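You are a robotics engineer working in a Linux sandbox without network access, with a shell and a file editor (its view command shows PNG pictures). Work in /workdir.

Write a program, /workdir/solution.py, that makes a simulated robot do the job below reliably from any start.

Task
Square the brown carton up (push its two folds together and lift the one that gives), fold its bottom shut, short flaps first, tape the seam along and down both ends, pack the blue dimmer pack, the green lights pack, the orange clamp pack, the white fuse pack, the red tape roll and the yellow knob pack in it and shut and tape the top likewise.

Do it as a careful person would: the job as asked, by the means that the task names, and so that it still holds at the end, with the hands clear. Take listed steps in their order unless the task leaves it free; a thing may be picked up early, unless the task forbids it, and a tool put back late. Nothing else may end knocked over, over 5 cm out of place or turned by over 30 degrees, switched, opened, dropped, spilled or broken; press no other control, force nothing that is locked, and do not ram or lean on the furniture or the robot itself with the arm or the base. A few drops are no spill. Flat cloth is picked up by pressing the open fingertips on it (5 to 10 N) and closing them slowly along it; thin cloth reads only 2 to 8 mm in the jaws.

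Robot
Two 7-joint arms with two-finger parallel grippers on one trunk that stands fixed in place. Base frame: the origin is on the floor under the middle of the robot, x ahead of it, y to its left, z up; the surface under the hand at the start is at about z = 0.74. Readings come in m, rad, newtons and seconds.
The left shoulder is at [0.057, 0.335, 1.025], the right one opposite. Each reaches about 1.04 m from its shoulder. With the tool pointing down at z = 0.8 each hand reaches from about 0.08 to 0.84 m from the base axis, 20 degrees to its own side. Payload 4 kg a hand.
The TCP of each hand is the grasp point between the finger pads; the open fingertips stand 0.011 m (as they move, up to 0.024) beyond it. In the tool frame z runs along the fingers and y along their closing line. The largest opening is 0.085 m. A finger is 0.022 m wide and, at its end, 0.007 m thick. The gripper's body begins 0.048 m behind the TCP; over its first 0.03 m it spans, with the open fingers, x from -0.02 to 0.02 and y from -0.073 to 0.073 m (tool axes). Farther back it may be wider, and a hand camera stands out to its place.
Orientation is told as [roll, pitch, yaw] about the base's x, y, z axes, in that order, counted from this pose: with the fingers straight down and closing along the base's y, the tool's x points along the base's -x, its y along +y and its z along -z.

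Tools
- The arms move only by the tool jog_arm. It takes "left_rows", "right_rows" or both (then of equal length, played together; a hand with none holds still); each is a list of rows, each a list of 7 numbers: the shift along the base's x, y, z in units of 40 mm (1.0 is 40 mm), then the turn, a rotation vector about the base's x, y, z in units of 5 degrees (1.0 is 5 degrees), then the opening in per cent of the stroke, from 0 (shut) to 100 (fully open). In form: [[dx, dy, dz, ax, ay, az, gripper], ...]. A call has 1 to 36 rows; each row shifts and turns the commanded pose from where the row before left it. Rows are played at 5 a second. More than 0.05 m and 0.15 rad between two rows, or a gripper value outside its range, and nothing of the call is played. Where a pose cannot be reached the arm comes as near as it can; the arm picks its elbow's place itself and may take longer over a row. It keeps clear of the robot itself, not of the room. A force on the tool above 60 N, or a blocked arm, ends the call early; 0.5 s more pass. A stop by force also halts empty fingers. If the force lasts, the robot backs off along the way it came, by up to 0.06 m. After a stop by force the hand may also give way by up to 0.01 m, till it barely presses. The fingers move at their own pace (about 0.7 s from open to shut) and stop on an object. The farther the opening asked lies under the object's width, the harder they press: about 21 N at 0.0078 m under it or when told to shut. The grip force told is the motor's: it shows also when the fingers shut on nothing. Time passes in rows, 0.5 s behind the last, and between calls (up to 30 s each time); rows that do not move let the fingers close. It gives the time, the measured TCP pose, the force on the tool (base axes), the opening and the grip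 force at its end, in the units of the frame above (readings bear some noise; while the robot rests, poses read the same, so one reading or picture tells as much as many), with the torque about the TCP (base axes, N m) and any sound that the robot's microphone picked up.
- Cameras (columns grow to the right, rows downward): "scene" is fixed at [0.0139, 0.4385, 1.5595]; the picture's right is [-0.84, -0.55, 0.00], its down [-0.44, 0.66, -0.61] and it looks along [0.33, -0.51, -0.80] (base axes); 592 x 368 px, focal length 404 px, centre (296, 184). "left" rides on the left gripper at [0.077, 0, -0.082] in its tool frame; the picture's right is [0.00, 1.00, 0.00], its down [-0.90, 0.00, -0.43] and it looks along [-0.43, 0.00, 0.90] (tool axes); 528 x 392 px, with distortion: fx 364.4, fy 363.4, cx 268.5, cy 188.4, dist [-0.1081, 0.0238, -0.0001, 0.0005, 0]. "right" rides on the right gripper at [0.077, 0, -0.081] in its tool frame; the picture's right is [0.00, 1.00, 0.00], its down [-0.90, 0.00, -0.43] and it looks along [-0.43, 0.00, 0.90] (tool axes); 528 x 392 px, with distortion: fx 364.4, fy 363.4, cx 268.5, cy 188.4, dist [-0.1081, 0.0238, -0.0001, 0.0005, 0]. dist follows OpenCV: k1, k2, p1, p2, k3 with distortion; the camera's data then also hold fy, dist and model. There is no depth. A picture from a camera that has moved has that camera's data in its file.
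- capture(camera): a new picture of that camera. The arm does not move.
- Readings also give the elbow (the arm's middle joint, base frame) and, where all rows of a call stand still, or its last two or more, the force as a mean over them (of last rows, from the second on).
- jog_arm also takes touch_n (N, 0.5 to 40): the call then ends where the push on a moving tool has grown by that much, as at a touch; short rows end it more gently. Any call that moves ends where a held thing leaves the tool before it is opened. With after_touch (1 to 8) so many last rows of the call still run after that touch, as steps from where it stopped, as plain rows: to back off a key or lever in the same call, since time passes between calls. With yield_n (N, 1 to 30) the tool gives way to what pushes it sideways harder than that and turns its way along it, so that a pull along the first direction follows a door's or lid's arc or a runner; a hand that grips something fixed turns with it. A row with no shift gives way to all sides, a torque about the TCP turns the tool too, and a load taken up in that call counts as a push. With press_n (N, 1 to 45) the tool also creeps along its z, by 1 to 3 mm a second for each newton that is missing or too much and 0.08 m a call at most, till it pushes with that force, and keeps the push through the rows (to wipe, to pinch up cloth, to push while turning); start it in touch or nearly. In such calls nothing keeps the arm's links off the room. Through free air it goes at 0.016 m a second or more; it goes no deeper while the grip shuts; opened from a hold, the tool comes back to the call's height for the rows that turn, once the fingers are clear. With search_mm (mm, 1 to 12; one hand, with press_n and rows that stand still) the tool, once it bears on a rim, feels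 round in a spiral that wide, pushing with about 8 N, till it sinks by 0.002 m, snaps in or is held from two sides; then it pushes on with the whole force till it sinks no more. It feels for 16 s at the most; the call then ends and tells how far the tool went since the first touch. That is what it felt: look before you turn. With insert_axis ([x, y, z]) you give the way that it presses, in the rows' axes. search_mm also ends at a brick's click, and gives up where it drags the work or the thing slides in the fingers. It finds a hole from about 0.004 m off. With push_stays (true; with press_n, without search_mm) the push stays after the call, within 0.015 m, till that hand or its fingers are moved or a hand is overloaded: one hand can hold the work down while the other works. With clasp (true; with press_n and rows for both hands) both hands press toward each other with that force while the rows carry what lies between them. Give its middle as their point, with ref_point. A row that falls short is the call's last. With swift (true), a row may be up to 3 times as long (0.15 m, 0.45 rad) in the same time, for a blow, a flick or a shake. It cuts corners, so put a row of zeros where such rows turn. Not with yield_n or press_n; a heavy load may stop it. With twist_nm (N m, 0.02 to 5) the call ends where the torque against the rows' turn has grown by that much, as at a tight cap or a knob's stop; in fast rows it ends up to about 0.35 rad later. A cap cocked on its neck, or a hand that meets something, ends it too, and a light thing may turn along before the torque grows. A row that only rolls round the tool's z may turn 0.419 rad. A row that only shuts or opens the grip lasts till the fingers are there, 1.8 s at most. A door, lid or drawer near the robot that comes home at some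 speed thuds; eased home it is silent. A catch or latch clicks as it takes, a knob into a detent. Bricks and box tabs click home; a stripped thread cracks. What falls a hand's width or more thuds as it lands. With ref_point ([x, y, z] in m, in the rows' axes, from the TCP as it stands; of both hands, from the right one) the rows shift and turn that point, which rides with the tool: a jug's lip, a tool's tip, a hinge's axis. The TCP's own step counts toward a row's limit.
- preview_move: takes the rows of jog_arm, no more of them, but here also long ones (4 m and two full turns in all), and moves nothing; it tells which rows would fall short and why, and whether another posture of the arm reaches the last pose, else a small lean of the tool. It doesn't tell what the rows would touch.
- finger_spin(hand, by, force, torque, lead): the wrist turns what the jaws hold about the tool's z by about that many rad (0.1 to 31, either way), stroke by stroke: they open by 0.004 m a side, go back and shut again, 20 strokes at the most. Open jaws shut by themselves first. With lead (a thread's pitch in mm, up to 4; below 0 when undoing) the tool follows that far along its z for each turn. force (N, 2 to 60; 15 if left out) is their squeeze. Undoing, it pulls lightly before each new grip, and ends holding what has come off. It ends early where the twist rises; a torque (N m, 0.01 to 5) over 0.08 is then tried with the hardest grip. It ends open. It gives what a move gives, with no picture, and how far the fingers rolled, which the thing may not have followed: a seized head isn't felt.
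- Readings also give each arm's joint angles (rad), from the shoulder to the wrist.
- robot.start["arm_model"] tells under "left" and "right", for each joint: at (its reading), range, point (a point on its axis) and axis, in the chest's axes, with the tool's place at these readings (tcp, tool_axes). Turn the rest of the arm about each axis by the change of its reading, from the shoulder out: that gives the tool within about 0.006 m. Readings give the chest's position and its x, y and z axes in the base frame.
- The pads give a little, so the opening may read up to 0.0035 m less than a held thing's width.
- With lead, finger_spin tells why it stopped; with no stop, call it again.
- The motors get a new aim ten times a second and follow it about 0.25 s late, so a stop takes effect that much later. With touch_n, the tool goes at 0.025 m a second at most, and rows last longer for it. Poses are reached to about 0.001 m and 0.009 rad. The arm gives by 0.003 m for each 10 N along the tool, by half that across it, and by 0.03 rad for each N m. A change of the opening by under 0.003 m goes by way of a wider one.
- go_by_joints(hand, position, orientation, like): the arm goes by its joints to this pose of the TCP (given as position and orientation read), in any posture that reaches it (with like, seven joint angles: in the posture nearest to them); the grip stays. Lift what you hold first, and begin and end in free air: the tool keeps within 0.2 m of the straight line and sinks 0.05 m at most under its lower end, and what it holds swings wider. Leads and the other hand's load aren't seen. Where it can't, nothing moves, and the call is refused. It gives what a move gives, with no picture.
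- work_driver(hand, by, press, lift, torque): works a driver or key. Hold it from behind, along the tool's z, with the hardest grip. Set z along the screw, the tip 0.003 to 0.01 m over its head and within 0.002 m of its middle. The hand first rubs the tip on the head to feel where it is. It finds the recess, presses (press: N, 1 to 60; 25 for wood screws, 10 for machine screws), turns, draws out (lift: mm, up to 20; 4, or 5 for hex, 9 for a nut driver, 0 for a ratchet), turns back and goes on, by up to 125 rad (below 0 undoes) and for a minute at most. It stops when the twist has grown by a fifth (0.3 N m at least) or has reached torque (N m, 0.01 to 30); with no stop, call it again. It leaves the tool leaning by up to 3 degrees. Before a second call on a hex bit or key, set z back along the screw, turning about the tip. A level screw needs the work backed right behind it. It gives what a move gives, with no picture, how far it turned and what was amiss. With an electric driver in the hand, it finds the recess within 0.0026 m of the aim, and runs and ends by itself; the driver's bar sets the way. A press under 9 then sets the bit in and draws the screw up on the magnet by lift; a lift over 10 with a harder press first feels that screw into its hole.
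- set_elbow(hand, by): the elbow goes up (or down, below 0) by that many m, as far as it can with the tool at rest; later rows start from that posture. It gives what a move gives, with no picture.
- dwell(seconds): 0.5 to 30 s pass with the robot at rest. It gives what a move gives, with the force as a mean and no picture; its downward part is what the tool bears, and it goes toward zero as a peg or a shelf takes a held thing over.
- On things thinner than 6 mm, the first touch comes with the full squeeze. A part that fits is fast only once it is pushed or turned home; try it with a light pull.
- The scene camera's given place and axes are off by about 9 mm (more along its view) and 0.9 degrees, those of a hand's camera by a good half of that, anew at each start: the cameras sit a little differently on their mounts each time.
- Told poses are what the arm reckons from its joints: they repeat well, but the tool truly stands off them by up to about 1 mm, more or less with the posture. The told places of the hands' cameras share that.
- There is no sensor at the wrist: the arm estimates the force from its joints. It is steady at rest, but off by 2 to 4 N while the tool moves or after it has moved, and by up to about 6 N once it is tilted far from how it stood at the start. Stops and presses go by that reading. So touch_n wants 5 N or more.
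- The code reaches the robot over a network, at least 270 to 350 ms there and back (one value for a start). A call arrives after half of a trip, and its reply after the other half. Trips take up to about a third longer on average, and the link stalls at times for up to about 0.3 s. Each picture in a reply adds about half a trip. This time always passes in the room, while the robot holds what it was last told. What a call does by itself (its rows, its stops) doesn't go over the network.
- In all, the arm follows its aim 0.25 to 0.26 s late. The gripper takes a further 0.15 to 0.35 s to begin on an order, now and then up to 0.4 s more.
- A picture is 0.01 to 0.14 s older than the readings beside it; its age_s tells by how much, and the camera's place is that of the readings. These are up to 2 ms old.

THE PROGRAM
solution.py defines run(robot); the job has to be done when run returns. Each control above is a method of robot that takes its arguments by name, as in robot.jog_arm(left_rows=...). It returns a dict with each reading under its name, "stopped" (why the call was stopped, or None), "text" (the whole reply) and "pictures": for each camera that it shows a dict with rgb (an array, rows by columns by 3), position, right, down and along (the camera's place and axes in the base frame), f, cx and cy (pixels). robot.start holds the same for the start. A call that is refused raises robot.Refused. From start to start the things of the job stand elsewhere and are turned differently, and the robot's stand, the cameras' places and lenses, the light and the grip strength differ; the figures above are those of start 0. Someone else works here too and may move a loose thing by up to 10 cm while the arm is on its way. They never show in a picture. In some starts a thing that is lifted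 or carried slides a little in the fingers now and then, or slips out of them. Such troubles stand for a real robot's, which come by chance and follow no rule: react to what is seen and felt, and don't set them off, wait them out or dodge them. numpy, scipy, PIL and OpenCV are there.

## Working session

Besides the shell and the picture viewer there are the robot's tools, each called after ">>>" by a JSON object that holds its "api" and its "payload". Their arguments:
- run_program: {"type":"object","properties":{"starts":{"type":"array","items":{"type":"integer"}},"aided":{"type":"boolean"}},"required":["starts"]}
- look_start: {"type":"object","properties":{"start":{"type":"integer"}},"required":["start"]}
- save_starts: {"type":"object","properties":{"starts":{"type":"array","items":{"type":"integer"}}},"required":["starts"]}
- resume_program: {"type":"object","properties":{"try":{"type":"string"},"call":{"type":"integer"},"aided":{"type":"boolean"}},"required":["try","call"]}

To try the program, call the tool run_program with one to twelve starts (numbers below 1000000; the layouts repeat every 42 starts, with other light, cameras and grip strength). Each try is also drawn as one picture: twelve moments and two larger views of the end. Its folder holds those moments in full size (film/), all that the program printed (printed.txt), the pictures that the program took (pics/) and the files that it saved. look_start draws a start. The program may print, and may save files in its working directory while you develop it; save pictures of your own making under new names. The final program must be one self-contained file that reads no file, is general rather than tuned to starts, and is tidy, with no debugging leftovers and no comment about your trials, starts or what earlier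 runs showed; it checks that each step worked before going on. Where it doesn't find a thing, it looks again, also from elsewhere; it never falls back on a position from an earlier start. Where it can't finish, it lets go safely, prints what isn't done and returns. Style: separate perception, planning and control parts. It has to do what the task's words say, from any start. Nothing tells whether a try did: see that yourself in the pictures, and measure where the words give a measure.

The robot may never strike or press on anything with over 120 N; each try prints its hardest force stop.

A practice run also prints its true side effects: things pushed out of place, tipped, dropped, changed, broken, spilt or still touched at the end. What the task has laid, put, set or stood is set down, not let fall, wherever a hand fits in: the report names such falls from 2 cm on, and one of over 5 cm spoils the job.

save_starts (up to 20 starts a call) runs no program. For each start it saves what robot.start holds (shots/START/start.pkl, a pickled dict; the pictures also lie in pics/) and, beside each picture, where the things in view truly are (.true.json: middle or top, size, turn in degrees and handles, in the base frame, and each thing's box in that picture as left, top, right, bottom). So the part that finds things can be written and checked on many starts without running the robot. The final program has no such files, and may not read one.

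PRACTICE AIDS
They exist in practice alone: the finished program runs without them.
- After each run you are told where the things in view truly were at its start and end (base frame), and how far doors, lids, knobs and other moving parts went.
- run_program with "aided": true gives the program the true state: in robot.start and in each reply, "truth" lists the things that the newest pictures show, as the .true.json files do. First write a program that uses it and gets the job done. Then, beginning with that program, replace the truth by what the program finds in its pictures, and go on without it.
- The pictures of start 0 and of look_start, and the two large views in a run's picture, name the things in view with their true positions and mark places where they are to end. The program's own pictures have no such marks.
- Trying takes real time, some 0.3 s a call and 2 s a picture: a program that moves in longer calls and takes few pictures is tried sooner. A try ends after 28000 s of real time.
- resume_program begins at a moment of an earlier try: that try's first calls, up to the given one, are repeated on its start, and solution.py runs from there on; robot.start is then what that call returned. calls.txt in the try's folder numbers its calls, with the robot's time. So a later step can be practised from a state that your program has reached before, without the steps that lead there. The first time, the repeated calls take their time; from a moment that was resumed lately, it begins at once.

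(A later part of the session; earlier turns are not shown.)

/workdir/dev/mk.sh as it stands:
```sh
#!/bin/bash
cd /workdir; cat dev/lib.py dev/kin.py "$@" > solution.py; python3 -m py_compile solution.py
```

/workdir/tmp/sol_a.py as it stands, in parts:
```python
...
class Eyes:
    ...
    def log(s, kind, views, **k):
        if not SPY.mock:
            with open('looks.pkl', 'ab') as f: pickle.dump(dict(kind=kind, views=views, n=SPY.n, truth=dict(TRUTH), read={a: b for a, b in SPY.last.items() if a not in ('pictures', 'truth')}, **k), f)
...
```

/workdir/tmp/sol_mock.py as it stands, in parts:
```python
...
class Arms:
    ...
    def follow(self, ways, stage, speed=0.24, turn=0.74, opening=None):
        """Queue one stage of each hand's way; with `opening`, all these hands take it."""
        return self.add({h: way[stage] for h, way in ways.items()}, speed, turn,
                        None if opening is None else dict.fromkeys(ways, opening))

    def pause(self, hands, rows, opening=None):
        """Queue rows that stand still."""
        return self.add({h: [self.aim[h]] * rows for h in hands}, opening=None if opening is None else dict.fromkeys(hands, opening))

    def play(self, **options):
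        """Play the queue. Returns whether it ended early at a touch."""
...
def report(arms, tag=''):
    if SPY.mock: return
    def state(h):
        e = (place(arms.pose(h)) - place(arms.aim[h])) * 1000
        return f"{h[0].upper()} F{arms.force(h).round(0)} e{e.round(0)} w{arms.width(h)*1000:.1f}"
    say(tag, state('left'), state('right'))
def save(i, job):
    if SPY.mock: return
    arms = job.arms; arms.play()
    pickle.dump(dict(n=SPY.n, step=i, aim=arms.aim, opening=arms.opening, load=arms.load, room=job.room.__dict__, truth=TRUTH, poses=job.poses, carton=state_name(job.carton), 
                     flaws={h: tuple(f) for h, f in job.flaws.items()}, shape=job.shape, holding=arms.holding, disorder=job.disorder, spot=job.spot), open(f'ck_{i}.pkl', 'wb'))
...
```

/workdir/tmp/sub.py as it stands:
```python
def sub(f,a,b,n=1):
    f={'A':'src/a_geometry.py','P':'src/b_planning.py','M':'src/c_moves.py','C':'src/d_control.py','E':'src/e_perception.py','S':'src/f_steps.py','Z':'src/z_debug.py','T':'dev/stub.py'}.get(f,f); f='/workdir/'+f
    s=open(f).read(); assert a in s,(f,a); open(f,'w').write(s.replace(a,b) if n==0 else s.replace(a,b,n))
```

```bash
cd /workdir && cat src/z_debug.py | sed -n 1,108p; cat resume.txt; cat mk.sh final.sh; cat tmp/sub.py
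```

```text
# ---------------------------------------------------------------- debugging (not in the final program)
import sys, traceback, pickle, time, os
np.set_printoptions(precision=4, suppress=True, linewidth=170)
TRUTH = {}; T0 = time.time()
class Spy:
    def __init__(s, robot):
        s.r = robot; s.n = 0; s.known = set(); s.mock = type(robot).__name__ == 'Mock'; s.start = dict(robot.start); s.Refused = robot.Refused; s.last = s.start
        if 'arm_model' not in s.start:
            s.start['arm_model'] = pickle.load(open('/workdir/shots/19/start.pkl', 'rb'))['arm_model']
        s.note(robot.start)
    def note(s, r):
        for t in r.get('truth') or []: TRUTH[t['name']] = dict(t, at=s.n)
    def __getattr__(s, name):
        def f(**k):
            try: r = getattr(s.r, name)(**k)
            except s.Refused as e:
                s.n += 1; say('REFUSED', name, e, {a: np.round(b, 2) for a, b in k.items() if a in ('like', 'position')}, np.round(s.last[k.get('hand', 'left') + '_joint angles'], 2)); raise
            s.n += 1; s.note(r)
            if 'left_position' in r:
                s.last = r
                if not s.mock:
                    with open('log.txt', 'a') as fh: fh.write(repr((s.n, name, k, {a: b for a, b in r.items() if a not in ('text', 'pictures', 'truth')})) + '\n')
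                extra = [l for l in r['text'].split('\n') if not l.startswith(('t:', 'left_', 'right_', 'chest', 'left joints', 'right joints', 'hardest', 'stops so', 'heard: rip', 'right hand out of reach, approached as far as the arm can: row 1'))]
                if (extra or r['stopped']) and not (len(extra) == 1 and 'left the tool' in extra[0] and k.get('left_rows', [[0]])[0][-1] in (0, 100)): print(f'  [{s.n}] TEXT', [e[:150] for e in extra] or r['stopped'])
            return r
        return f
SPY = None
def say(*a): print(f"[{SPY.n} {SPY.last['t']:.0f}s]", *a)
def flaps(): return ' '.join(f"{''.join(w[0] for w in n.split()[2:])}={x['now']:.0f}" for n, x in sorted(TRUTH.items()) if n.startswith('brown') and 'now' in x and abs(x['now']) > 2.5 and n.split()[2:] not in (['back', 'wall'], ['right', 'wall']))
def report(arms, tag=''):
    if SPY.mock: return
    def state(h):
        e = (place(arms.pose(h)) - place(arms.aim[h])) * 1000
        return f"{h[0].upper()} F{arms.force(h).round(0)} e{e.round(0)} w{arms.width(h)*1000:.1f}"
    say(tag, state('left'), state('right'))
def save(i, job):
    if SPY.mock: return
    arms = job.arms; arms.play()
    pickle.dump(dict(n=SPY.n, step=i, aim=arms.aim, opening=arms.opening, load=arms.load, room=job.room.__dict__, truth=TRUTH, poses=job.poses, carton=state_name(job.carton), 
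                     flaws={h: tuple(f) for h, f in job.flaws.items()}, shape=job.shape, holding=arms.holding, disorder=job.disorder, spot=job.spot), open(f'ck_{i}.pkl', 'wb'))
def load(job):
    def when(f): return float([l for l in open(os.path.dirname(f) + '/calls.txt') if l.split()[0] == str(pickle.load(open(f, 'rb'))['n'])][0].split()[1])
    f = min(open('/workdir/resume.txt').read().split(), key=lambda f: abs(when(f) - SPY.start['t'])); print(f, SPY.start['t'])
    d = pickle.load(open(f, 'rb')); arms = job.arms
    SPY.n = d['n']; arms.aim, arms.opening, arms.load = d['aim'], d['opening'], d['load']
    job.room.__dict__.update(d['room']); job.poses = d['poses']; job.carton = globals()[d['carton']]; job.flaws, job.shape, arms.holding = {h: Flaws(*d['flaws'][h]) if 'flaws' in d else Flaws(d['mounts'][h], (0.2, 0.11)) for h in HANDS}, d['shape'], d['holding']
    job.disorder = d.get('disorder', False); job.spot = d.get('spot', job.poses.get('carton'))
    if os.path.exists('/workdir/hook.txt'): exec(open('/workdir/hook.txt').read())
    for k, v in d['truth'].items(): TRUTH.setdefault(k, v)
    return d['step']
def main(robot):
    job = Job(robot); JOB.append(job); first = load(job) if robot.start['t'] > 1 else 0
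    last = int(open('/workdir/last.txt').read()) if os.path.exists('/workdir/last.txt') else 99
    for i, (name, step) in list(enumerate(job.steps()))[first:last + 1]:
        save(i, job); say('STEP', i, name, 'call', SPY.n, 'cpu %.0f real %.0f' % (time.process_time(), time.time() - T0))
        try: job.do(name, step)
        except Trouble as e:
            if not os.path.exists('/workdir/cheat.txt'): raise
            say('SKIPPED', e); job.give_up(); job.loan = None
    say('DONE')
def run(robot):
    global SPY
    out = sys.stdout
    if type(robot).__name__ != 'Mock': sys.stdout = open('out.txt', 'w', buffering=1)
    SPY = Spy(robot)
    try: main(SPY)
    except Exception: say('FAILED', traceback.format_exc()[-700:] if not isinstance(sys.exc_info()[1], Trouble) else (sys.exc_info()[1], [f.name for f in traceback.extract_tb(sys.exc_info()[2])][2:]))
    sys.stdout = out
_check = Arms.check_hold
Arms.check_hold = lambda self: None if SPY.mock else _check(self)
def why(pl, hand, path, load, touches):
    ch = pl.chains[hand]; path, = refine(path)
    span = norm([apply(M, (0, 0, -0.3095)) - ch.shoulder for M in path], axis=1)
    s = f'{hand} span {span.min():.2f}-{span.max():.2f}'
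    q = ch.postures(path[0])
    if not len(q): return s + ' no posture'
    c, miss = ch.track(q, path); cost, b = pl.rate(hand, c, load, touches); cost += BARRED * (miss > LOST); i = cost.argmin(); b = b[i]
    hg = pl.room.gap(b[:, HAND], touches); mg = np.minimum(c[i] - ch.limits[:, 0], ch.limits[:, 1] - c[i])
    return s + ' cost %.1f arm %.3f hand %.3f@%s own %.3f margin %.2f@%s jump %.2f miss %.3f n %d/%d' % (cost[i], pl.room.gap(b[:, 2:ARM.stop]).min(), hg.min(), tuple(map(int, np.unravel_index(hg.argmin(), hg.shape))), ball_gap(b[:, :len(UPPER_ARM)], b[:, HAND]).min(), mg.min(), tuple(map(int, np.unravel_index(mg.argmin(), mg.shape))), np.abs(np.diff(c[i], axis=0)).max() if len(path) > 1 else 0, miss[i], (cost < 100).sum(), len(path))
_choose = Planner.choose
def _spy_choose(self, arms, ways, touches):
    t = time.time(); best = _choose(self, arms, ways, touches)
    caller = [f.name for f in traceback.extract_stack() if f.name not in ('approach', '_spy_choose', 'reach_for', '<lambda>')][-2:]
    if best[0] > float(os.environ.get('SHOW', 2.5)) * len(ways) and not (best[1] is None and caller[-1] in ('take', 'check_tape', 'look_at')): say('  plan', *caller, '%.1fs' % (time.time() - t), 'cost %.1f' % best[0], [(h[0], '%.1f' % p.cost, [w is p.way for w in ways[h]].index(True), len(p.lead), len(p.postures)) for h, p in best[1] or ()])
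    for h, p in best[1] or ():
        if os.environ.get('CARRY') and len(arms.load[h]):
            c = p.lead_balls[:, -4, :3] - (self.room.front_x, self.room.wall_y, TABLE_Z)
            say('  CARRY', caller[0], len(p.lead), len(p.postures), 'min x %.2f max x %.2f min y %.2f max z %.2f len %.2f' % (c[:, 0].min(), c[:, 0].max(), c[:, 1].min(), c[:, 2].max(), norm(np.diff(c, axis=0), axis=1).sum()), c[0].round(2), c[-1].round(2))
    if best[1] is None and os.environ.get('WHY'):
        for h in ways:
            for i, w in enumerate(ways[h][:30]): print('     ', i, why(self, h, w.path, arms.load[h], touches))
    return best
Planner.choose = _spy_choose
_rate = Planner.rate
def _spy_rate(self, hand, course, load, touches=None):
    cost, b = _rate(self, hand, course, load, touches)
    if os.environ.get('LEAD') and touches is None:
        ch = self.chains[hand]; i = cost.argmin(); hg = self.room.gap(b[i][:, HAND]); ag = self.room.gap(b[i][:, 2:ARM.stop]); own = ball_gap(b[i][:, :len(UPPER_ARM)], b[i][:, HAND])
        print('      lead', hand, len(course), 'cost %.1f arm %.3f@%s hand %.3f@%s own %.3f@%d margin %.2f jump %.2f' % (cost[i], ag.min(), np.unravel_index(ag.argmin(), ag.shape)[0], hg.min(), tuple(map(int, np.unravel_index(hg.argmin(), hg.shape))), own.min(), own.argmin(), ch.margin(course[i]).min(), np.abs(np.diff(course[i], axis=0)).max()))
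    return cost, b
Planner.rate = _spy_rate
_easiest = Job.easiest
def _spy_easiest(self, thing, spots, costs, count=1):
    t = time.time(); best = _easiest(self, thing, spots, costs, count); p = best[0]
    say('  spot', traceback.extract_stack()[-2].name, '%.1fs' % (time.time() - t), place(p)[:2].round(3), '%.0f' % yaw_of(p), '%.1f' % self.clearance(thing, p), np.round(list(costs(p)), 1))
    return best
Job.easiest = _spy_easiest
/workdir/runs/072_start104/ck_5.pkl
#!/bin/bash
# builds the development solution
cd /workdir; cat src/[a-d]_*.py src/e[0-9]_*.py src/f_steps.py dev/stub.py src/z_debug.py $1 > solution.py; python3 -m py_compile solution.py
#!/bin/bash
# builds the final solution
cd /workdir; cat src/[a-d]_*.py src/e[0-9]_*.py src/f_steps.py | grep -vE "^\s*(say|report)\(" > tmp/final.py
cp tmp/final.py ${1:-solution.py}; python3 -m py_compile tmp/final.py; grep -nE "\bsay\(|report\(|SPY|traceback" tmp/final.py; wc -l tmp/final.py
def sub(f,a,b,n=1):
    f={'A':'src/a_geometry.py','P':'src/b_planning.py','M':'src/c_moves.py','C':'src/d_control.py','E':'src/e_perception.py','S':'src/f_steps.py','Z':'src/z_debug.py','T':'dev/stub.py'}.get(f,f); f='/workdir/'+f
    s=open(f).read(); assert a in s,(f,a); open(f,'w').write(s.replace(a,b) if n==0 else s.replace(a,b,n))
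```

```bash
cd /workdir && cat > tmp/lt3.py <<'EOF'
import sys,glob,re,numpy as np
for f in sorted(glob.glob('runs/07[24]*/out.txt')):
    d=f[:-8]; spans=[]
    for l in open(f):
        m=re.match(r'\[(\d+) \d+s\] clasped',l)
        if m: c=int(m.group(1))
        m=re.match(r'\[(\d+) \d+s\] landed',l)
        if m: spans.append((c,int(m.group(1))))
    L={}
    for l in open(d+'/log.txt'):
        try: n,name,a,r=eval(l)
        except Exception: continue
        L[n]=(a,r)
    print(d[5:],[[len(L[k][0]['left_rows']) for k in range(c,e+1)] for c,e in spans])
EOF
python3 tmp/lt3.py
cd tmp && python3 - <<'EOF'
from sub import sub
sub('S',"""            arms.follow(ways, 'near').follow(ways, 'clasp', 0.05).play()
            report(arms, 'clasped')
            arms.follow(ways, 'course', 0.12, 0.5).follow(ways, 'land', 0.04).play()
            report(arms, 'landed')
            arms.follow(ways, 'part', 0.05).follow(ways, 'clear').play()""","""            arms.follow(ways, 'near').play()
            report(arms, 'clasped')
            arms.follow(ways, 'clasp', 0.05).pause(ways, 2).follow(ways, 'course', 0.12, 0.5).follow(ways, 'land', 0.04).pause(ways, 2).follow(ways, 'part', 0.05).play()
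            report(arms, 'landed')
            arms.follow(ways, 'clear').play()""")
EOF
cd .. && ./mk.sh && echo 2 > last.txt && echo /workdir/runs/074_start114/ck_2.pkl > resume.txt
```

```text
072_start100 [[6, 21], [6, 36, 21]]
072_start101 [[6, 21, 15], [6, 36, 21]]
072_start102 [[6, 21], [6, 36, 18], [6, 6], [6, 6]]
072_start104 [[6, 21]]
072_start105 [[6, 21]]
072_start96 [[6, 21], [6, 36, 19], [6, 6], [6, 6]]
072_start97 [[6, 21], [6, 36, 21]]
072_start98 [[6, 21], [6, 36, 21]]
072_start99 [[6, 21], [6, 36, 21]]
074_start106 [[6, 21], [6, 36, 21]]
074_start108 [[6, 21], [6, 36, 18]]
074_start109 [[6, 21], [6, 36, 21]]
074_start110 [[6, 21], [6, 36, 19]]
074_start111 [[6, 21, 17], [6, 36, 18]]
074_start112 [[6, 21], [6, 36, 18]]
074_start113 [[6, 21], [6, 36, 18]]
074_start114 [[6, 21, 15], [6, 21]]
074_start147 [[6, 21, 8], [6, 36, 18]]
```

>>> {"api": "resume_program", "payload": {"try": "074_start114", "call": 43, "aided": true}}

```text
start 114: the program ran to its end; ended at 205 s after 23 calls; force stops 0; side effects: none; picture: runs/075_start114/film.png
truly, at the start (base frame, m): brown carton middle [0.418, -0.084, 0.742], turned -90.0 degrees; blue dimmer pack middle [0.49, 0.192, 0.771], turned -88.0 degrees; brown carton inside top [0.373, -0.084, 0.814], turned -90.0 degrees; green lights pack middle [0.49, 0.086, 0.771], turned -92.0 degrees; orange clamp pack middle [0.39, 0.192, 0.766], turned -93.0 degrees; white fuse pack middle [0.39, 0.086, 0.762], turned -86.0 degrees; red tape roll middle [0.292, 0.192, 0.76], turned -90.0 degrees; yellow knob pack middle [0.292, 0.086, 0.765], turned -94.0 degrees; goods board middle [0.39, 0.14, 0.745], turned -90.0 degrees; blue t-shirt middle [0.653, 0.383, 0.788], its own corners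 (two of the hem, then the upper outer ends) [[0.644, 0.477, 0.748], [0.672, 0.373, 0.746], [0.523, 0.463, 0.756], [0.712, 0.452, 0.745]], the middle of its top edge [0.62, 0.272, 0.748], 12% lying open; grey laundry basket middle [0.63, 0.375, 0.785], turned 180.0 degrees; brown carton back wall middle [0.418, -0.224, 0.751], turned to 178.0 degrees (shut 90.0, open 0.0); brown carton back top flap middle [0.504, -0.224, 0.751], turned to 0.0 degrees (shut 90.0, open 0.0); brown carton back bottom flap middle [0.331, -0.224, 0.751], turned to 0.0 degrees (shut 90.0, open 0.0); carton leaflet middle [0.66, -0.195, 0.873], turned -90.0 degrees; brown carton left wall middle [0.418, -0.054, 0.748], turned to 2.0 degrees (shut 90.0, open 0.0)
truly, at the end (base frame, m): brown carton middle [0.378, -0.06, 0.861], turned -135.0 degrees; blue dimmer pack middle [0.49, 0.192, 0.771], turned -88.0 degrees; brown carton inside top [0.429, -0.11, 0.906], turned -135.0 degrees; green lights pack middle [0.49, 0.086, 0.771], turned -92.0 degrees; orange clamp pack middle [0.39, 0.192, 0.766], turned -93.0 degrees; white fuse pack middle [0.39, 0.086, 0.762], turned -86.0 degrees; red tape roll middle [0.292, 0.192, 0.76], turned -90.0 degrees; yellow knob pack middle [0.292, 0.086, 0.765], turned -94.0 degrees; brown carton back bottom flap middle [0.47, -0.17, 0.948], turned to 0.3 degrees (shut 90.0, open 0.0); brown carton right bottom flap middle [0.353, -0.187, 0.944], turned to 0.2 degrees (shut 90.0, open 0.0); brown carton back wall middle [0.471, -0.17, 0.861], turned to 95.4 degrees (shut 90.0, open 0.0); brown carton front bottom flap middle [0.378, -0.06, 0.948], turned to 0.3 degrees (shut 90.0, open 0.0); brown carton left bottom flap middle [0.496, -0.043, 0.944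], turned to -0.1 degrees (shut 90.0, open 0.0); brown carton right wall middle [0.353, -0.187, 0.861], turned to 84.6 degrees (shut 90.0, open 0.0); brown carton left wall middle [0.496, -0.043, 0.861], turned to 84.6 degrees (shut 90.0, open 0.0); brown carton back top flap middle [0.471, -0.17, 0.775], turned to 0.0 degrees (shut 90.0, open 0.0)
truly, parts that move: brown carton back wall turns from 90 (shut) to 0 (open) degrees: 178 at the start, 45 to 178 on the way, 95.4 at the end; brown carton back top flap turns from 90 (shut) to 0 (open) degrees: 0 at the start, 0 to 0 on the way, 0 at the end; brown carton back bottom flap turns from 90 (shut) to 0 (open) degrees: 0 at the start, 0 to 0.4 on the way, 0.3 at the end; brown carton left wall turns from 90 (shut) to 0 (open) degrees: 2 at the start, 2 to 135 on the way, 84.6 at the end; brown carton left bottom flap turns from 90 (shut) to 0 (open) degrees: 0 at the start, -0.1 to 0 on the way, -0.1 at the end; brown carton front bottom flap turns from 90 (shut) to 0 (open) degrees: -0 at the start, -0 to 0.4 on the way, 0.3 at the end; brown carton left top flap turns from 90 (shut) to 0 (open) degrees: 0 at the start, 0 to 0 on the way, 0 at the end; brown carton front top flap turns from 90 (shut) to 0 (open) degrees: -0 at the start, -0 to 0.2 on the way, 0.2 at the end
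```

```bash
cd /workdir && cat runs/075_start114/out.txt | cut -c1-200
```

```text
/workdir/runs/074_start114/ck_2.pkl 118.8
[43 119s] STEP 2 stand it bottom up call 43 cpu 1 real 195
[43 119s]   spot station 5.9s [ 0.4   -0.119] 50 0.2 [1.7 0.  0.  0.  0.  0. ]
[43 119s]   spot stand_up 3.8s [ 0.42  -0.119] 85 0.0 [0.5 0.1]
[49 152s] clasped L F[4. 1. 0.] e[-0.  1. -1.] w60.3 R F[-2.  0. -1.] e[-1.  0. -0.] w60.3
[50 160s] landed L F[ 4.  3. -1.] e[ 0.  0. -1.] w60.1 R F[-2.  2. -1.] e[-0.  0.  0.] w60.3
[56 177s] find TUBE l [ 0.421 -0.142] 84 off 4 e0.28 c0.96 s1.00 [ 0  0 -1 -1  0] err [ 0.7  1.5  0.  -0.5] 
[56 177s] NOT FOUND LYING l [ 0.396 -0.19 ] 84 off 118 e0.11 c0.93 s1.00 [ 0  2  0  0 -4] err [-65.6 -43.2   0.   -0.7] 
[61 195s] pinched L F[1. 0. 1.] e[ 0.  0. -0.] w84.8 R F[-2.  1. -2.] e[1. 0. 0.] w3.6
[66 204s] find TUBE l [ 0.426 -0.114] 45 off 7 e0.32 c0.91 s0.87 [ 5  0 -1 -1  0] err [ 1.1  0.8  0.  -0.4] 
[66 204s] DONE
```

```bash
cd /workdir/tmp && python3 - <<'EOF'
from sub import sub
sub('S',""".follow(ways, 'land', 0.04).pause(ways, 2).follow(ways, 'part', 0.05).play()
            report(arms, 'landed')
            arms.follow(ways, 'clear').play()""",""".follow(ways, 'land', 0.04).play()
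            report(arms, 'landed')
            arms.follow(ways, 'part', 0.05).follow(ways, 'clear').play()""")
EOF
cd ..; rm last.txt; awk '/STEP 8/{p=1} /STEP 14/{p=0} p' runs/074_start113/out.txt | cut -c1-190; echo; awk '/STEP 14/{p=1} p' runs/074_start147/out.txt | cut -c1-190 | grep -v "left the tool"
```

```text
[180 569s] STEP 8 pack the blue dimmer pack call 180 cpu 148 real 1159
[185 583s] gripped L F[ 0.  0. -0.] e[-0. -0.  0.] w50.0 R F[ 1. -1. -1.] e[0. 0. 0.] w85.2
[188 597s] put L F[-0. -2. -1.] e[ 1.  0. -0.] w50.0 R F[ 0. -1. -1.] e[0. 0. 0.] w85.2
[191 600s] packed blue dimmer pack [ 0. -0. -0.] -0 0
[191 600s] STEP 9 pack the green lights pack call 191 cpu 149 real 1204
Trying again to pack the green lights pack: the left hand has lost its hold.
[196 616s] TROUBLE ['pack', 'take', 'grip', 'grasp', '<lambda>', 'check_hold']
[196 616s]  L F[-1.  0. -1.] e[0. 0. 0.] w0.0 R F[ 0. -1. -0.] e[0. 0. 0.] w85.2
[199 620s] moved green lights  97 e0.49 c0.66 s1.00 true [ 39.2 -80.1   0.   11.1]
[201 624s] find green lights  l [0.547 0.119] -102 off 96 e0.45 c0.54 s1.00 err [-0.2  0.2  0.   0.5] 
[203 628s] find green lights  l [0.547 0.119] -103 off 0 e0.48 c0.69 s1.00 err [-0.2 -0.1  0.   0.2] 
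[208 642s] gripped L F[ 0. -1. 17.] e[ 2. -0. 11.] w51.2 R F[-0. -1. -2.] e[-0. -0.  0.] w85.2
[210 645s] moved OPEN 63 e0.40 c1.06 s0.36 true [-2.1 -0.2  0.   0.3]
[213 656s] find OPEN r [ 0.478 -0.196] 30 off 2 e0.34 c0.84 s1.00 [-1 -1 -8  0 -7] err [-2.9 -1.8  0.   0.3] 
  [216] TEXT ["stopped in row 19 (left hand): the force on the tool changed by as much as was asked; the commanded pose now lies on the row's line, as far along as t"]
[216 678s] put L F[-1. -0.  0.] e[0. 0. 0.] w50.8 R F[-0. -1. -2.] e[0. 0. 0.] w85.2
Trying again to pack the green lights pack: something is in its way in the carton.
[217 680s] TROUBLE ['pack']
[217 680s]  L F[ 0. -0. -2.] e[-0. -0. -1.] w50.8 R F[ 0. -2. -2.] e[0. 0. 0.] w85.2
  [218] TEXT ['left hand out of reach, approached as far as the arm can: row 4 (row 4: joint 4 at its end (1 is at the shoulder); short by 0.011 m and 0.0 rad)']
[218 682s]   plan recover put_back 1.4s cost 100.0 []
[219 686s]   plan recover put_back 1.6s cost 100.0 []
Trying again to pack the green lights pack: the arms find no way to do it.
[219 686s] TROUBLE ['recover', 'put_back', 'approach']
[219 686s]  L F[-2. -0. -3.] e[ -1.   2. -51.] w50.8 R F[-0. -1. -2.] e[0. 0. 0.] w85.2
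[230 709s] gripped L F[ 1. -2.  5.] e[ 2. -1.  4.] w50.8 R F[-1. -1. -2.] e[-0.  0.  0.] w85.2
[233 721s] put L F[-2. -1.  2.] e[ 1. -1.  3.] w50.8 R F[-0. -0. -2.] e[-0.  0.  0.] w85.2
[236 725s] packed green lights pack [ 2. -1. -0.] 1 0
[236 725s] STEP 10 pack the orange clamp pack call 236 cpu 170 real 1413
[241 737s] gripped L F[-2. -1.  1.] e[-1.  0.  1.] w42.4 R F[-1. -1. -1.] e[-0. -0. -0.] w85.2
[244 750s] put L F[ 1. -3. -2.] e[-1.  1.  1.] w42.4 R F[ 0. -1. -2.] e[ 0. -0. -0.] w85.2
[247 753s] packed orange clamp pack [ 2.  1. -0.] -0 0
[247 753s] STEP 11 pack the white fuse pack call 247 cpu 172 real 1452
[252 765s] gripped L F[-2. -3. -1.] e[ 0.  0. -1.] w36.0 R F[-1. -0. -1.] e[ 0. -0. -0.] w85.2
[255 778s] put L F[-2. -1. -1.] e[ 0.  1. -1.] w36.0 R F[-0. -1. -2.] e[ 0. -0. -0.] w85.2
[258 782s] packed white fuse pack [-1.  0. -0.] -0 0
[258 782s] STEP 12 pack the red tape roll call 258 cpu 174 real 1492
[263 793s] gripped L F[-2.  2. -2.] e[-0.  0.  0.] w53.6 R F[ 0. -1. -2.] e[ 0. -0. -0.] w85.2
[266 804s] put L F[-1.  1.  0.] e[ 0.  0. -1.] w53.6 R F[-0. -1. -1.] e[ 0. -0. -0.] w85.2
[269 808s] packed red tape roll [ 1. -1.  0.] 24 0
[269 808s] STEP 13 pack the yellow knob pack call 269 cpu 176 real 1531
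[274 820s] gripped L F[-2.  1.  0.] e[ 0. -0.  0.] w44.8 R F[-1. -0. -1.] e[ 0. -0. -0.] w85.2
[277 831s] put L F[-2. -1. -0.] e[ 1.  0. -0.] w44.8 R F[-1.  0. -2.] e[ 0. -0. -0.] w85.2
[280 834s] packed yellow knob pack [ 0. -1. -0.] 1 0

[254 744s] STEP 14 fold the short top flaps call 254 cpu 160 real 1415
[264 770s] start L F[ 3.  6. -1.] e[3. 3. 0.] w0.0 R F[-3. -2. -1.] e[-1. -2. -1.] w0.0
[265 774s] folded L F[0. 3. 4.] e[-0. -1.  4.] w0.0 R F[-2.  2. 12.] e[ 1. -1.  4.] w0.0
[270 791s] find TOP_BEGUN l [ 0.418 -0.191] 45 off 1 e0.36 c0.76 s1.00 [ 0 59 -9 61 -7] err [-0.6 -0.8  0.  -0.2] 
[270 791s] STEP 15 fold the long top flaps call 270 cpu 166 real 1493
[273 804s] kept L F[1. 1. 4.] e[ 0. -0.  0.] w85.6 R F[ 1.  1. -1.] e[ 0.  0. -0.] w85.3
[283 828s] long L F[-3.  6. 11.] e[ 0. -0.  4.] w0.0 R F[-0. -1.  9.] e[-0.  1.  4.] w0.0
[287 840s] find TOP_FOLDED l [ 0.416 -0.188] 46 off 6 e0.46 c0.88 s1.00 [ 0 85 48 85 49] err [-1.1  0.9  0.   0.3] 
[287 840s] STEP 16 tape the top call 287 cpu 170 real 1589
[289 848s] find GUN r [ 0.526 -0.643] 8 off 6 e0.53 c0.94 s1.00 err [-1.3 -1.5  0.  -0.1] 
[294 859s] gripped L F[-1.  2.  0.] e[-0.  0.  0.] w85.3 R F[ 1.  2. -0.] e[-1. -0. -0.] w22.0
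[297 865s] lifted L F[-2.  1. -1.] e[-0. -0.  0.] w85.3 R F[ 1.  1. -5.] e[-1. -0. -0.] w22.0
[304 880s] GRIP [-1.  0. -2.] 2.3 0
[305 884s] straddled L F[ 1.  4. 15.] e[ 2. -1.  9.] w72.1 R F[ 0.  1. -4.] e[ 0. -0. -0.] w22.0
[307 889s] lag 0.0113 0.0
[308 890s] lag 0.0095 -0.0018
[308 890s] far L F[ 0.  5. 15.] e[ 1. -1.  9.] w72.1 R F[ 3.  5. -3.] e[2. 2. 1.] w22.0
[309 894s] half L F[ 0.  5. 15.] e[ 1. -1.  9.] w72.1 R F[1. 3. 3.] e[-0.  0.  4.] w22.0
[313 907s] along L F[-2.  2.  0.] e[-0.  1. -3.] w70.0 R F[1. 3. 4.] e[2. 1. 3.] w22.0
[316 914s] steadied L F[-5.  9. 22.] e[-1. -0. 12.] w41.6 R F[0. 2. 4.] e[1. 0. 3.] w22.0
[318 918s] lag 0.0071 0.0
[318 918s] near L F[-6.  9. 22.] e[-1. -0. 12.] w41.6 R F[-7. -5. -3.] e[-2. -3.  0.] w22.0
[319 920s] leg L F[-6.  9. 22.] e[-1. -0. 12.] w41.6 R F[-6. -4. -3.] e[-1. -2.  0.] w22.0
[319 920s] HEARD rrrrrrrrrr
  [320] TEXT ['heard: snap']
[320 923s] cut L F[-5.  9. 21.] e[-0. -0. 12.] w41.3 R F[-5. -5. -5.] e[-3. -2.  1.] w22.4
[322 927s] HEARD ['snap']
[323 927s] GRIP [-1.  0. -2.] 4.2 0
[330 948s] find TOP_TAPED l [ 0.415 -0.191] 45 off 4 e0.39 c0.73 s1.00 [-2 90 90 90 90] err [-1.7 -1.2  0.  -0.4] 
[330 948s] SEAM 1.00
[332 953s] LEG 1 0.088
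[334 961s] LEG -1 0.020
Trying again to tape the top: the tape does not run down both ends.
[334 961s] TROUBLE ['tape', '__exit__', 'changing', 'check_tape']
[334 961s]  L F[-0.  2. -0.] e[ 0.  0. -0.] w84.8 R F[0. 1. 2.] e[0. 0. 0.] w85.3
  [335] TEXT ['left hand out of reach, approached as far as the arm can: row 6 (row 6: joint 6 at its end (1 is at the shoulder); short by 0.015 m and 0.0 rad)']
[337 970s] find GUN r [ 0.521 -0.644] 8 off 6 e0.53 c0.95 s1.00 err [-1.4 -1.5  0.  -0.3] 
[342 981s] gripped L F[-1.  5. -1.] e[  0.   1. -15.] w84.8 R F[ 1.  2. -0.] e[-1. -0.  0.] w22.0
[345 987s] lifted L F[-1.  4.  0.] e[  0.   1. -15.] w84.8 R F[ 0.  2. -4.] e[-1. -1.  0.] w22.0
[354 1013s] moved TOP_FOLDED inf e0.12 c0.96 s0.86 true [-1.1  1.4  0.   0.3]
[356 1018s] find TOP_FOLDED l [ 0.417 -0.187] 45 off 2 e0.30 c0.95 s1.00 [-1 77 24 79 60] err [0.1 2.6 0.  0.1] 
[359 1025s] GRIP [-1.  0. -1.] 1.9 0
[360 1029s] straddled L F[-2.  5. 16.] e[ 0. -1. 10.] w71.2 R F[-1.  2. -4.] e[-0.  0.  0.] w22.0
[362 1034s] lag 0.0095 0.0
[362 1034s] far L F[-2.  5. 15.] e[ 0. -1.  9.] w71.6 R F[ 4.  7. -4.] e[1. 3. 2.] w22.0
[363 1039s] half L F[-2.  4. 15.] e[ 0. -1. 10.] w71.2 R F[1. 2. 4.] e[-0.  1.  5.] w22.0
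[367 1052s] along L F[1. 4. 1.] e[ 0.  1. -2.] w70.0 R F[1. 2. 4.] e[1. 0. 2.] w22.0
[372 1062s] steadied L F[-3.  7. 21.] e[-0. -1. 12.] w41.3 R F[-1.  3.  4.] e[1. 0. 2.] w22.0
[374 1067s] lag 0.0087 0.0
[375 1069s] lag 0.0058 -0.0027
[375 1069s] near L F[-3.  8. 22.] e[-0. -1. 12.] w41.3 R F[-4. -2. -6.] e[-2. -1. -0.] w22.4
[376 1071s] leg L F[-3.  8. 21.] e[-0. -1. 12.] w41.3 R F[-4. -3. -2.] e[-2. -1.  1.] w22.4
[376 1071s] HEARD rrrrrrrrrrr
  [377] TEXT ['heard: snap, rip, snap']
[377 1074s] cut L F[-2.  8. 21.] e[-0. -1. 12.] w41.3 R F[-5. -5. -5.] e[-2. -2.  0.] w22.4
[379 1078s] HEARD ['snap', 'rip', 'snap']
[380 1078s] GRIP [-2.  0. -2.] 3.6 0
[387 1098s] find TOP_TAPED l [ 0.415 -0.191] 45 off 5 e0.40 c0.74 s1.00 [-2 90 90 90 90] err [-2.  -1.3  0.  -0.2] 
[387 1098s] SEAM 1.00
[389 1103s] LEG 1 0.088
[391 1111s] LEG -1 0.088
[391 1111s] STEP 17 put the tape gun back call 391 cpu 186 real 2141
[391 1111s] STEP 18 take the hands away call 391 cpu 186 real 2141
[393 1121s] DONE
```

```bash
cd /workdir && ls runs/074_start147/pics | grep png | tail -22 | tr '\n' ' '; echo; ls runs/074_start113/pics | grep png | tr '\n' ' '; cat tmp/v1.py | head -40; grep -E "^\((20[5-9]|21[0-9])," runs/074_start113/log.txt | python3 -c "
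import sys
for l in sys.stdin:
    n,name,a,r=eval(l)
    print(n,name,len(a.get('left_rows',[])),{k[5:]:r[k] for k in r if k in('left_position','left_ft_force','left_width','left_orientation','left_joint angles')}, (r['stopped'] or '')[:40], {k:v for k,v in a.items() if 'rows' not in k})
"
```

```text
302_right.png 311_left.png 313_left.png 329_left.png 331_right.png 333_right.png 346_left.png 347_right.png 367_right.png 374_left.png 376_left.png 378_right.png 382_right.png 384_right.png 399_left.png 401_left.png 404_left.png 405_right.png 426_right.png 434_left.png 436_left.png 438_right.png 
000_left.png 000_right.png 000_scene.png 002_left.png 003_right.png 006_left.png 007_right.png 009_right.png 012_left.png 013_right.png 015_left.png 016_right.png 019_left.png 020_right.png 023_left.png 024_right.png 027_left.png 029_left.png 030_right.png 036_left.png 039_left.png 040_right.png 051_left.png 054_left.png 057_left.png 058_right.png 060_left.png 063_left.png 064_right.png 070_left.png 074_right.png 082_left.png 085_right.png 086_left.png 092_left.png 095_left.png 096_right.png 105_left.png 108_left.png 109_right.png 116_left.png 118_right.png 120_right.png 137_left.png 138_right.png 159_right.png 167_left.png 169_left.png 171_right.png 181_left.png 183_right.png 190_left.png 197_left.png 205_left.png 207_left.png 208_right.png 213_left.png 216_left.png 221_left.png 225_left.png 228_left.png 234_left.png 236_left.png 238_left.png 240_left.png 246_left.png 249_right.png 264_left.png 269_left.png 274_left.png 276_left.png 281_left.png 285_left.png 287_left.png 293_left.png 297_left.png 299_left.png 304_left.png 309_left.png 311_left.png 316_left.png 320_left.png 330_left.png 331_right.png 339_left.png 342_left.png 360_left.png 362_right.png 364_right.png 376_left.png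 377_right.png 399_right.png 407_left.png 409_right.png """v1.py run n1 n2 ...: draws logged fits (green) and truth (red)"""
exec(open('/workdir/dev/pv.py').read())
run=sys.argv[1]; ns=list(map(int,sys.argv[2:])); ims=[]
for d in load(run):
    if d['n'] in ns and d['kind'] in ('find','is_at'):
        v=views(d)[-1]; th=globals().get(d['thing']) or [g for g in GOODS if g.name==d['thing']][0]
        im=v.rgb.copy()
        if not os.environ.get('RAW'):
            im=draw(v,th,d['fit'][0],d['fit'][1])
            try: im=draw(v,th,true_pose(th,d['fit'][0],d['truth']),usual_shape(th),(255,0,0),im)
            except Exception as e: pass
        ims.append(label(im,f"{d['n']} {d['thing']} {d['kind']}"))
sheet(ims,3 if len(ims)>4 else 2)
206 jog_arm 2 {'position': [0.5465, 0.1178, 0.821], 'orientation': [-0.003, -0.218, 1.353], 'ft_force': [0.2, -1.7, -1.0], 'width': 0.076, 'joint angles': [0.002, 1.119, -1.143, 1.422, 1.152, 1.447, 0.524]}  {}
207 jog_arm 3 {'position': [0.5461, 0.1173, 0.7966], 'orientation': [0.004, -0.217, 1.351], 'ft_force': [-1.7, 0.0, 8.9], 'width': 0.0768, 'joint angles': [0.009, 1.152, -1.114, 1.431, 1.169, 1.41, 0.513]}  {'touch_n': 12}
208 jog_arm 1 {'position': [0.5485, 0.116, 0.8011], 'orientation': [-0.002, -0.216, 1.351], 'ft_force': [0.5, -1.0, 17.0], 'width': 0.0512, 'joint angles': [0.012, 1.145, -1.115, 1.422, 1.166, 1.415, 0.52]}  {}
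209 jog_arm 12 {'position': [0.5159, -0.1716, 0.9731], 'orientation': [0.0, -0.218, 0.536], 'ft_force': [-1.1, -0.4, -3.5], 'width': 0.0508, 'joint angles': [0.744, 1.138, -1.145, 0.476, 1.227, 1.799, 1.471]}  {}
211 jog_arm 12 {'position': [0.401, 0.3595, 1.1199], 'orientation': [-0.002, -0.003, 1.569], 'ft_force': [-2.7, 1.1, -1.7], 'width': 0.0508, 'joint angles': [-1.068, 0.674, -1.869, 1.527, 0.661, 1.791, 0.86]}  {}
212 jog_arm 0 {'position': [0.401, 0.3595, 1.12], 'orientation': [-0.002, -0.003, 1.569], 'ft_force': [-1.8, 0.0, -0.2], 'width': 0.0508, 'joint angles': [-1.07, 0.674, -1.871, 1.529, 0.661, 1.791, 0.86]}  {}
214 jog_arm 0 {'position': [0.4011, 0.3597, 1.1198], 'orientation': [-0.002, -0.002, 1.569], 'ft_force': [-0.3, -3.6, -2.6], 'width': 0.0508, 'joint angles': [-1.068, 0.674, -1.869, 1.527, 0.661, 1.791, 0.86]}  {}
215 jog_arm 12 {'position': [0.5152, -0.1732, 0.9747], 'orientation': [0.003, -0.214, 0.539], 'ft_force': [-0.1, -0.6, -1.4], 'width': 0.0508, 'joint angles': [0.759, 1.143, -1.14, 0.443, 1.227, 1.813, 1.484]}  {}
216 jog_arm 19 {'position': [0.5151, -0.1745, 0.8034], 'orientation': [0.004, -0.216, 0.531], 'ft_force': [-1.2, -0.2, 0.3], 'width': 0.0508, 'joint angles': [0.635, 1.311, -1.122, 0.799, 1.274, 1.518, 1.25]} stopped in row 19 (left hand): the force {'touch_n': 10}
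217 jog_arm 9 {'position': [0.5147, -0.1743, 0.9719], 'orientation': [-0.005, -0.22, 0.531], 'ft_force': [0.1, -0.2, -1.8], 'width': 0.0508, 'joint angles': [0.747, 1.134, -1.122, 0.48, 1.206, 1.789, 1.471]}  {}
218 jog_arm 6 {'position': [0.5057, -0.1778, 1.04], 'orientation': [-0.011, -0.22, 0.529], 'ft_force': [-2.9, 0.0, -2.7], 'width': 0.0508, 'joint angles': [0.949, 1.134, -1.026, 0.019, 1.255, 1.96, 1.74]}  {}
219 jog_arm 0 {'position': [0.5061, -0.1768, 1.0404], 'orientation': [-0.009, -0.218, 0.531], 'ft_force': [-2.3, -0.1, -2.8], 'width': 0.0508, 'joint angles': [0.946, 1.134, -1.026, 0.021, 1.253, 1.962, 1.74]}  {}
```

```bash
cd /workdir && python3 - <<'EOF'
from PIL import Image,ImageDraw
ns=['374_left','376_left','378_right','434_left','436_left','438_right']
W=Image.new('RGB',(528*3,392*2))
for i,n in enumerate(ns):
    im=Image.open(f'runs/074_start147/pics/{n}.png').convert('RGB'); ImageDraw.Draw(im).text((5,5),n); W.paste(im,(528*(i%3),392*(i//3)))
W.save('tmp/m.png')
EOF
```

```text
(no output)
```

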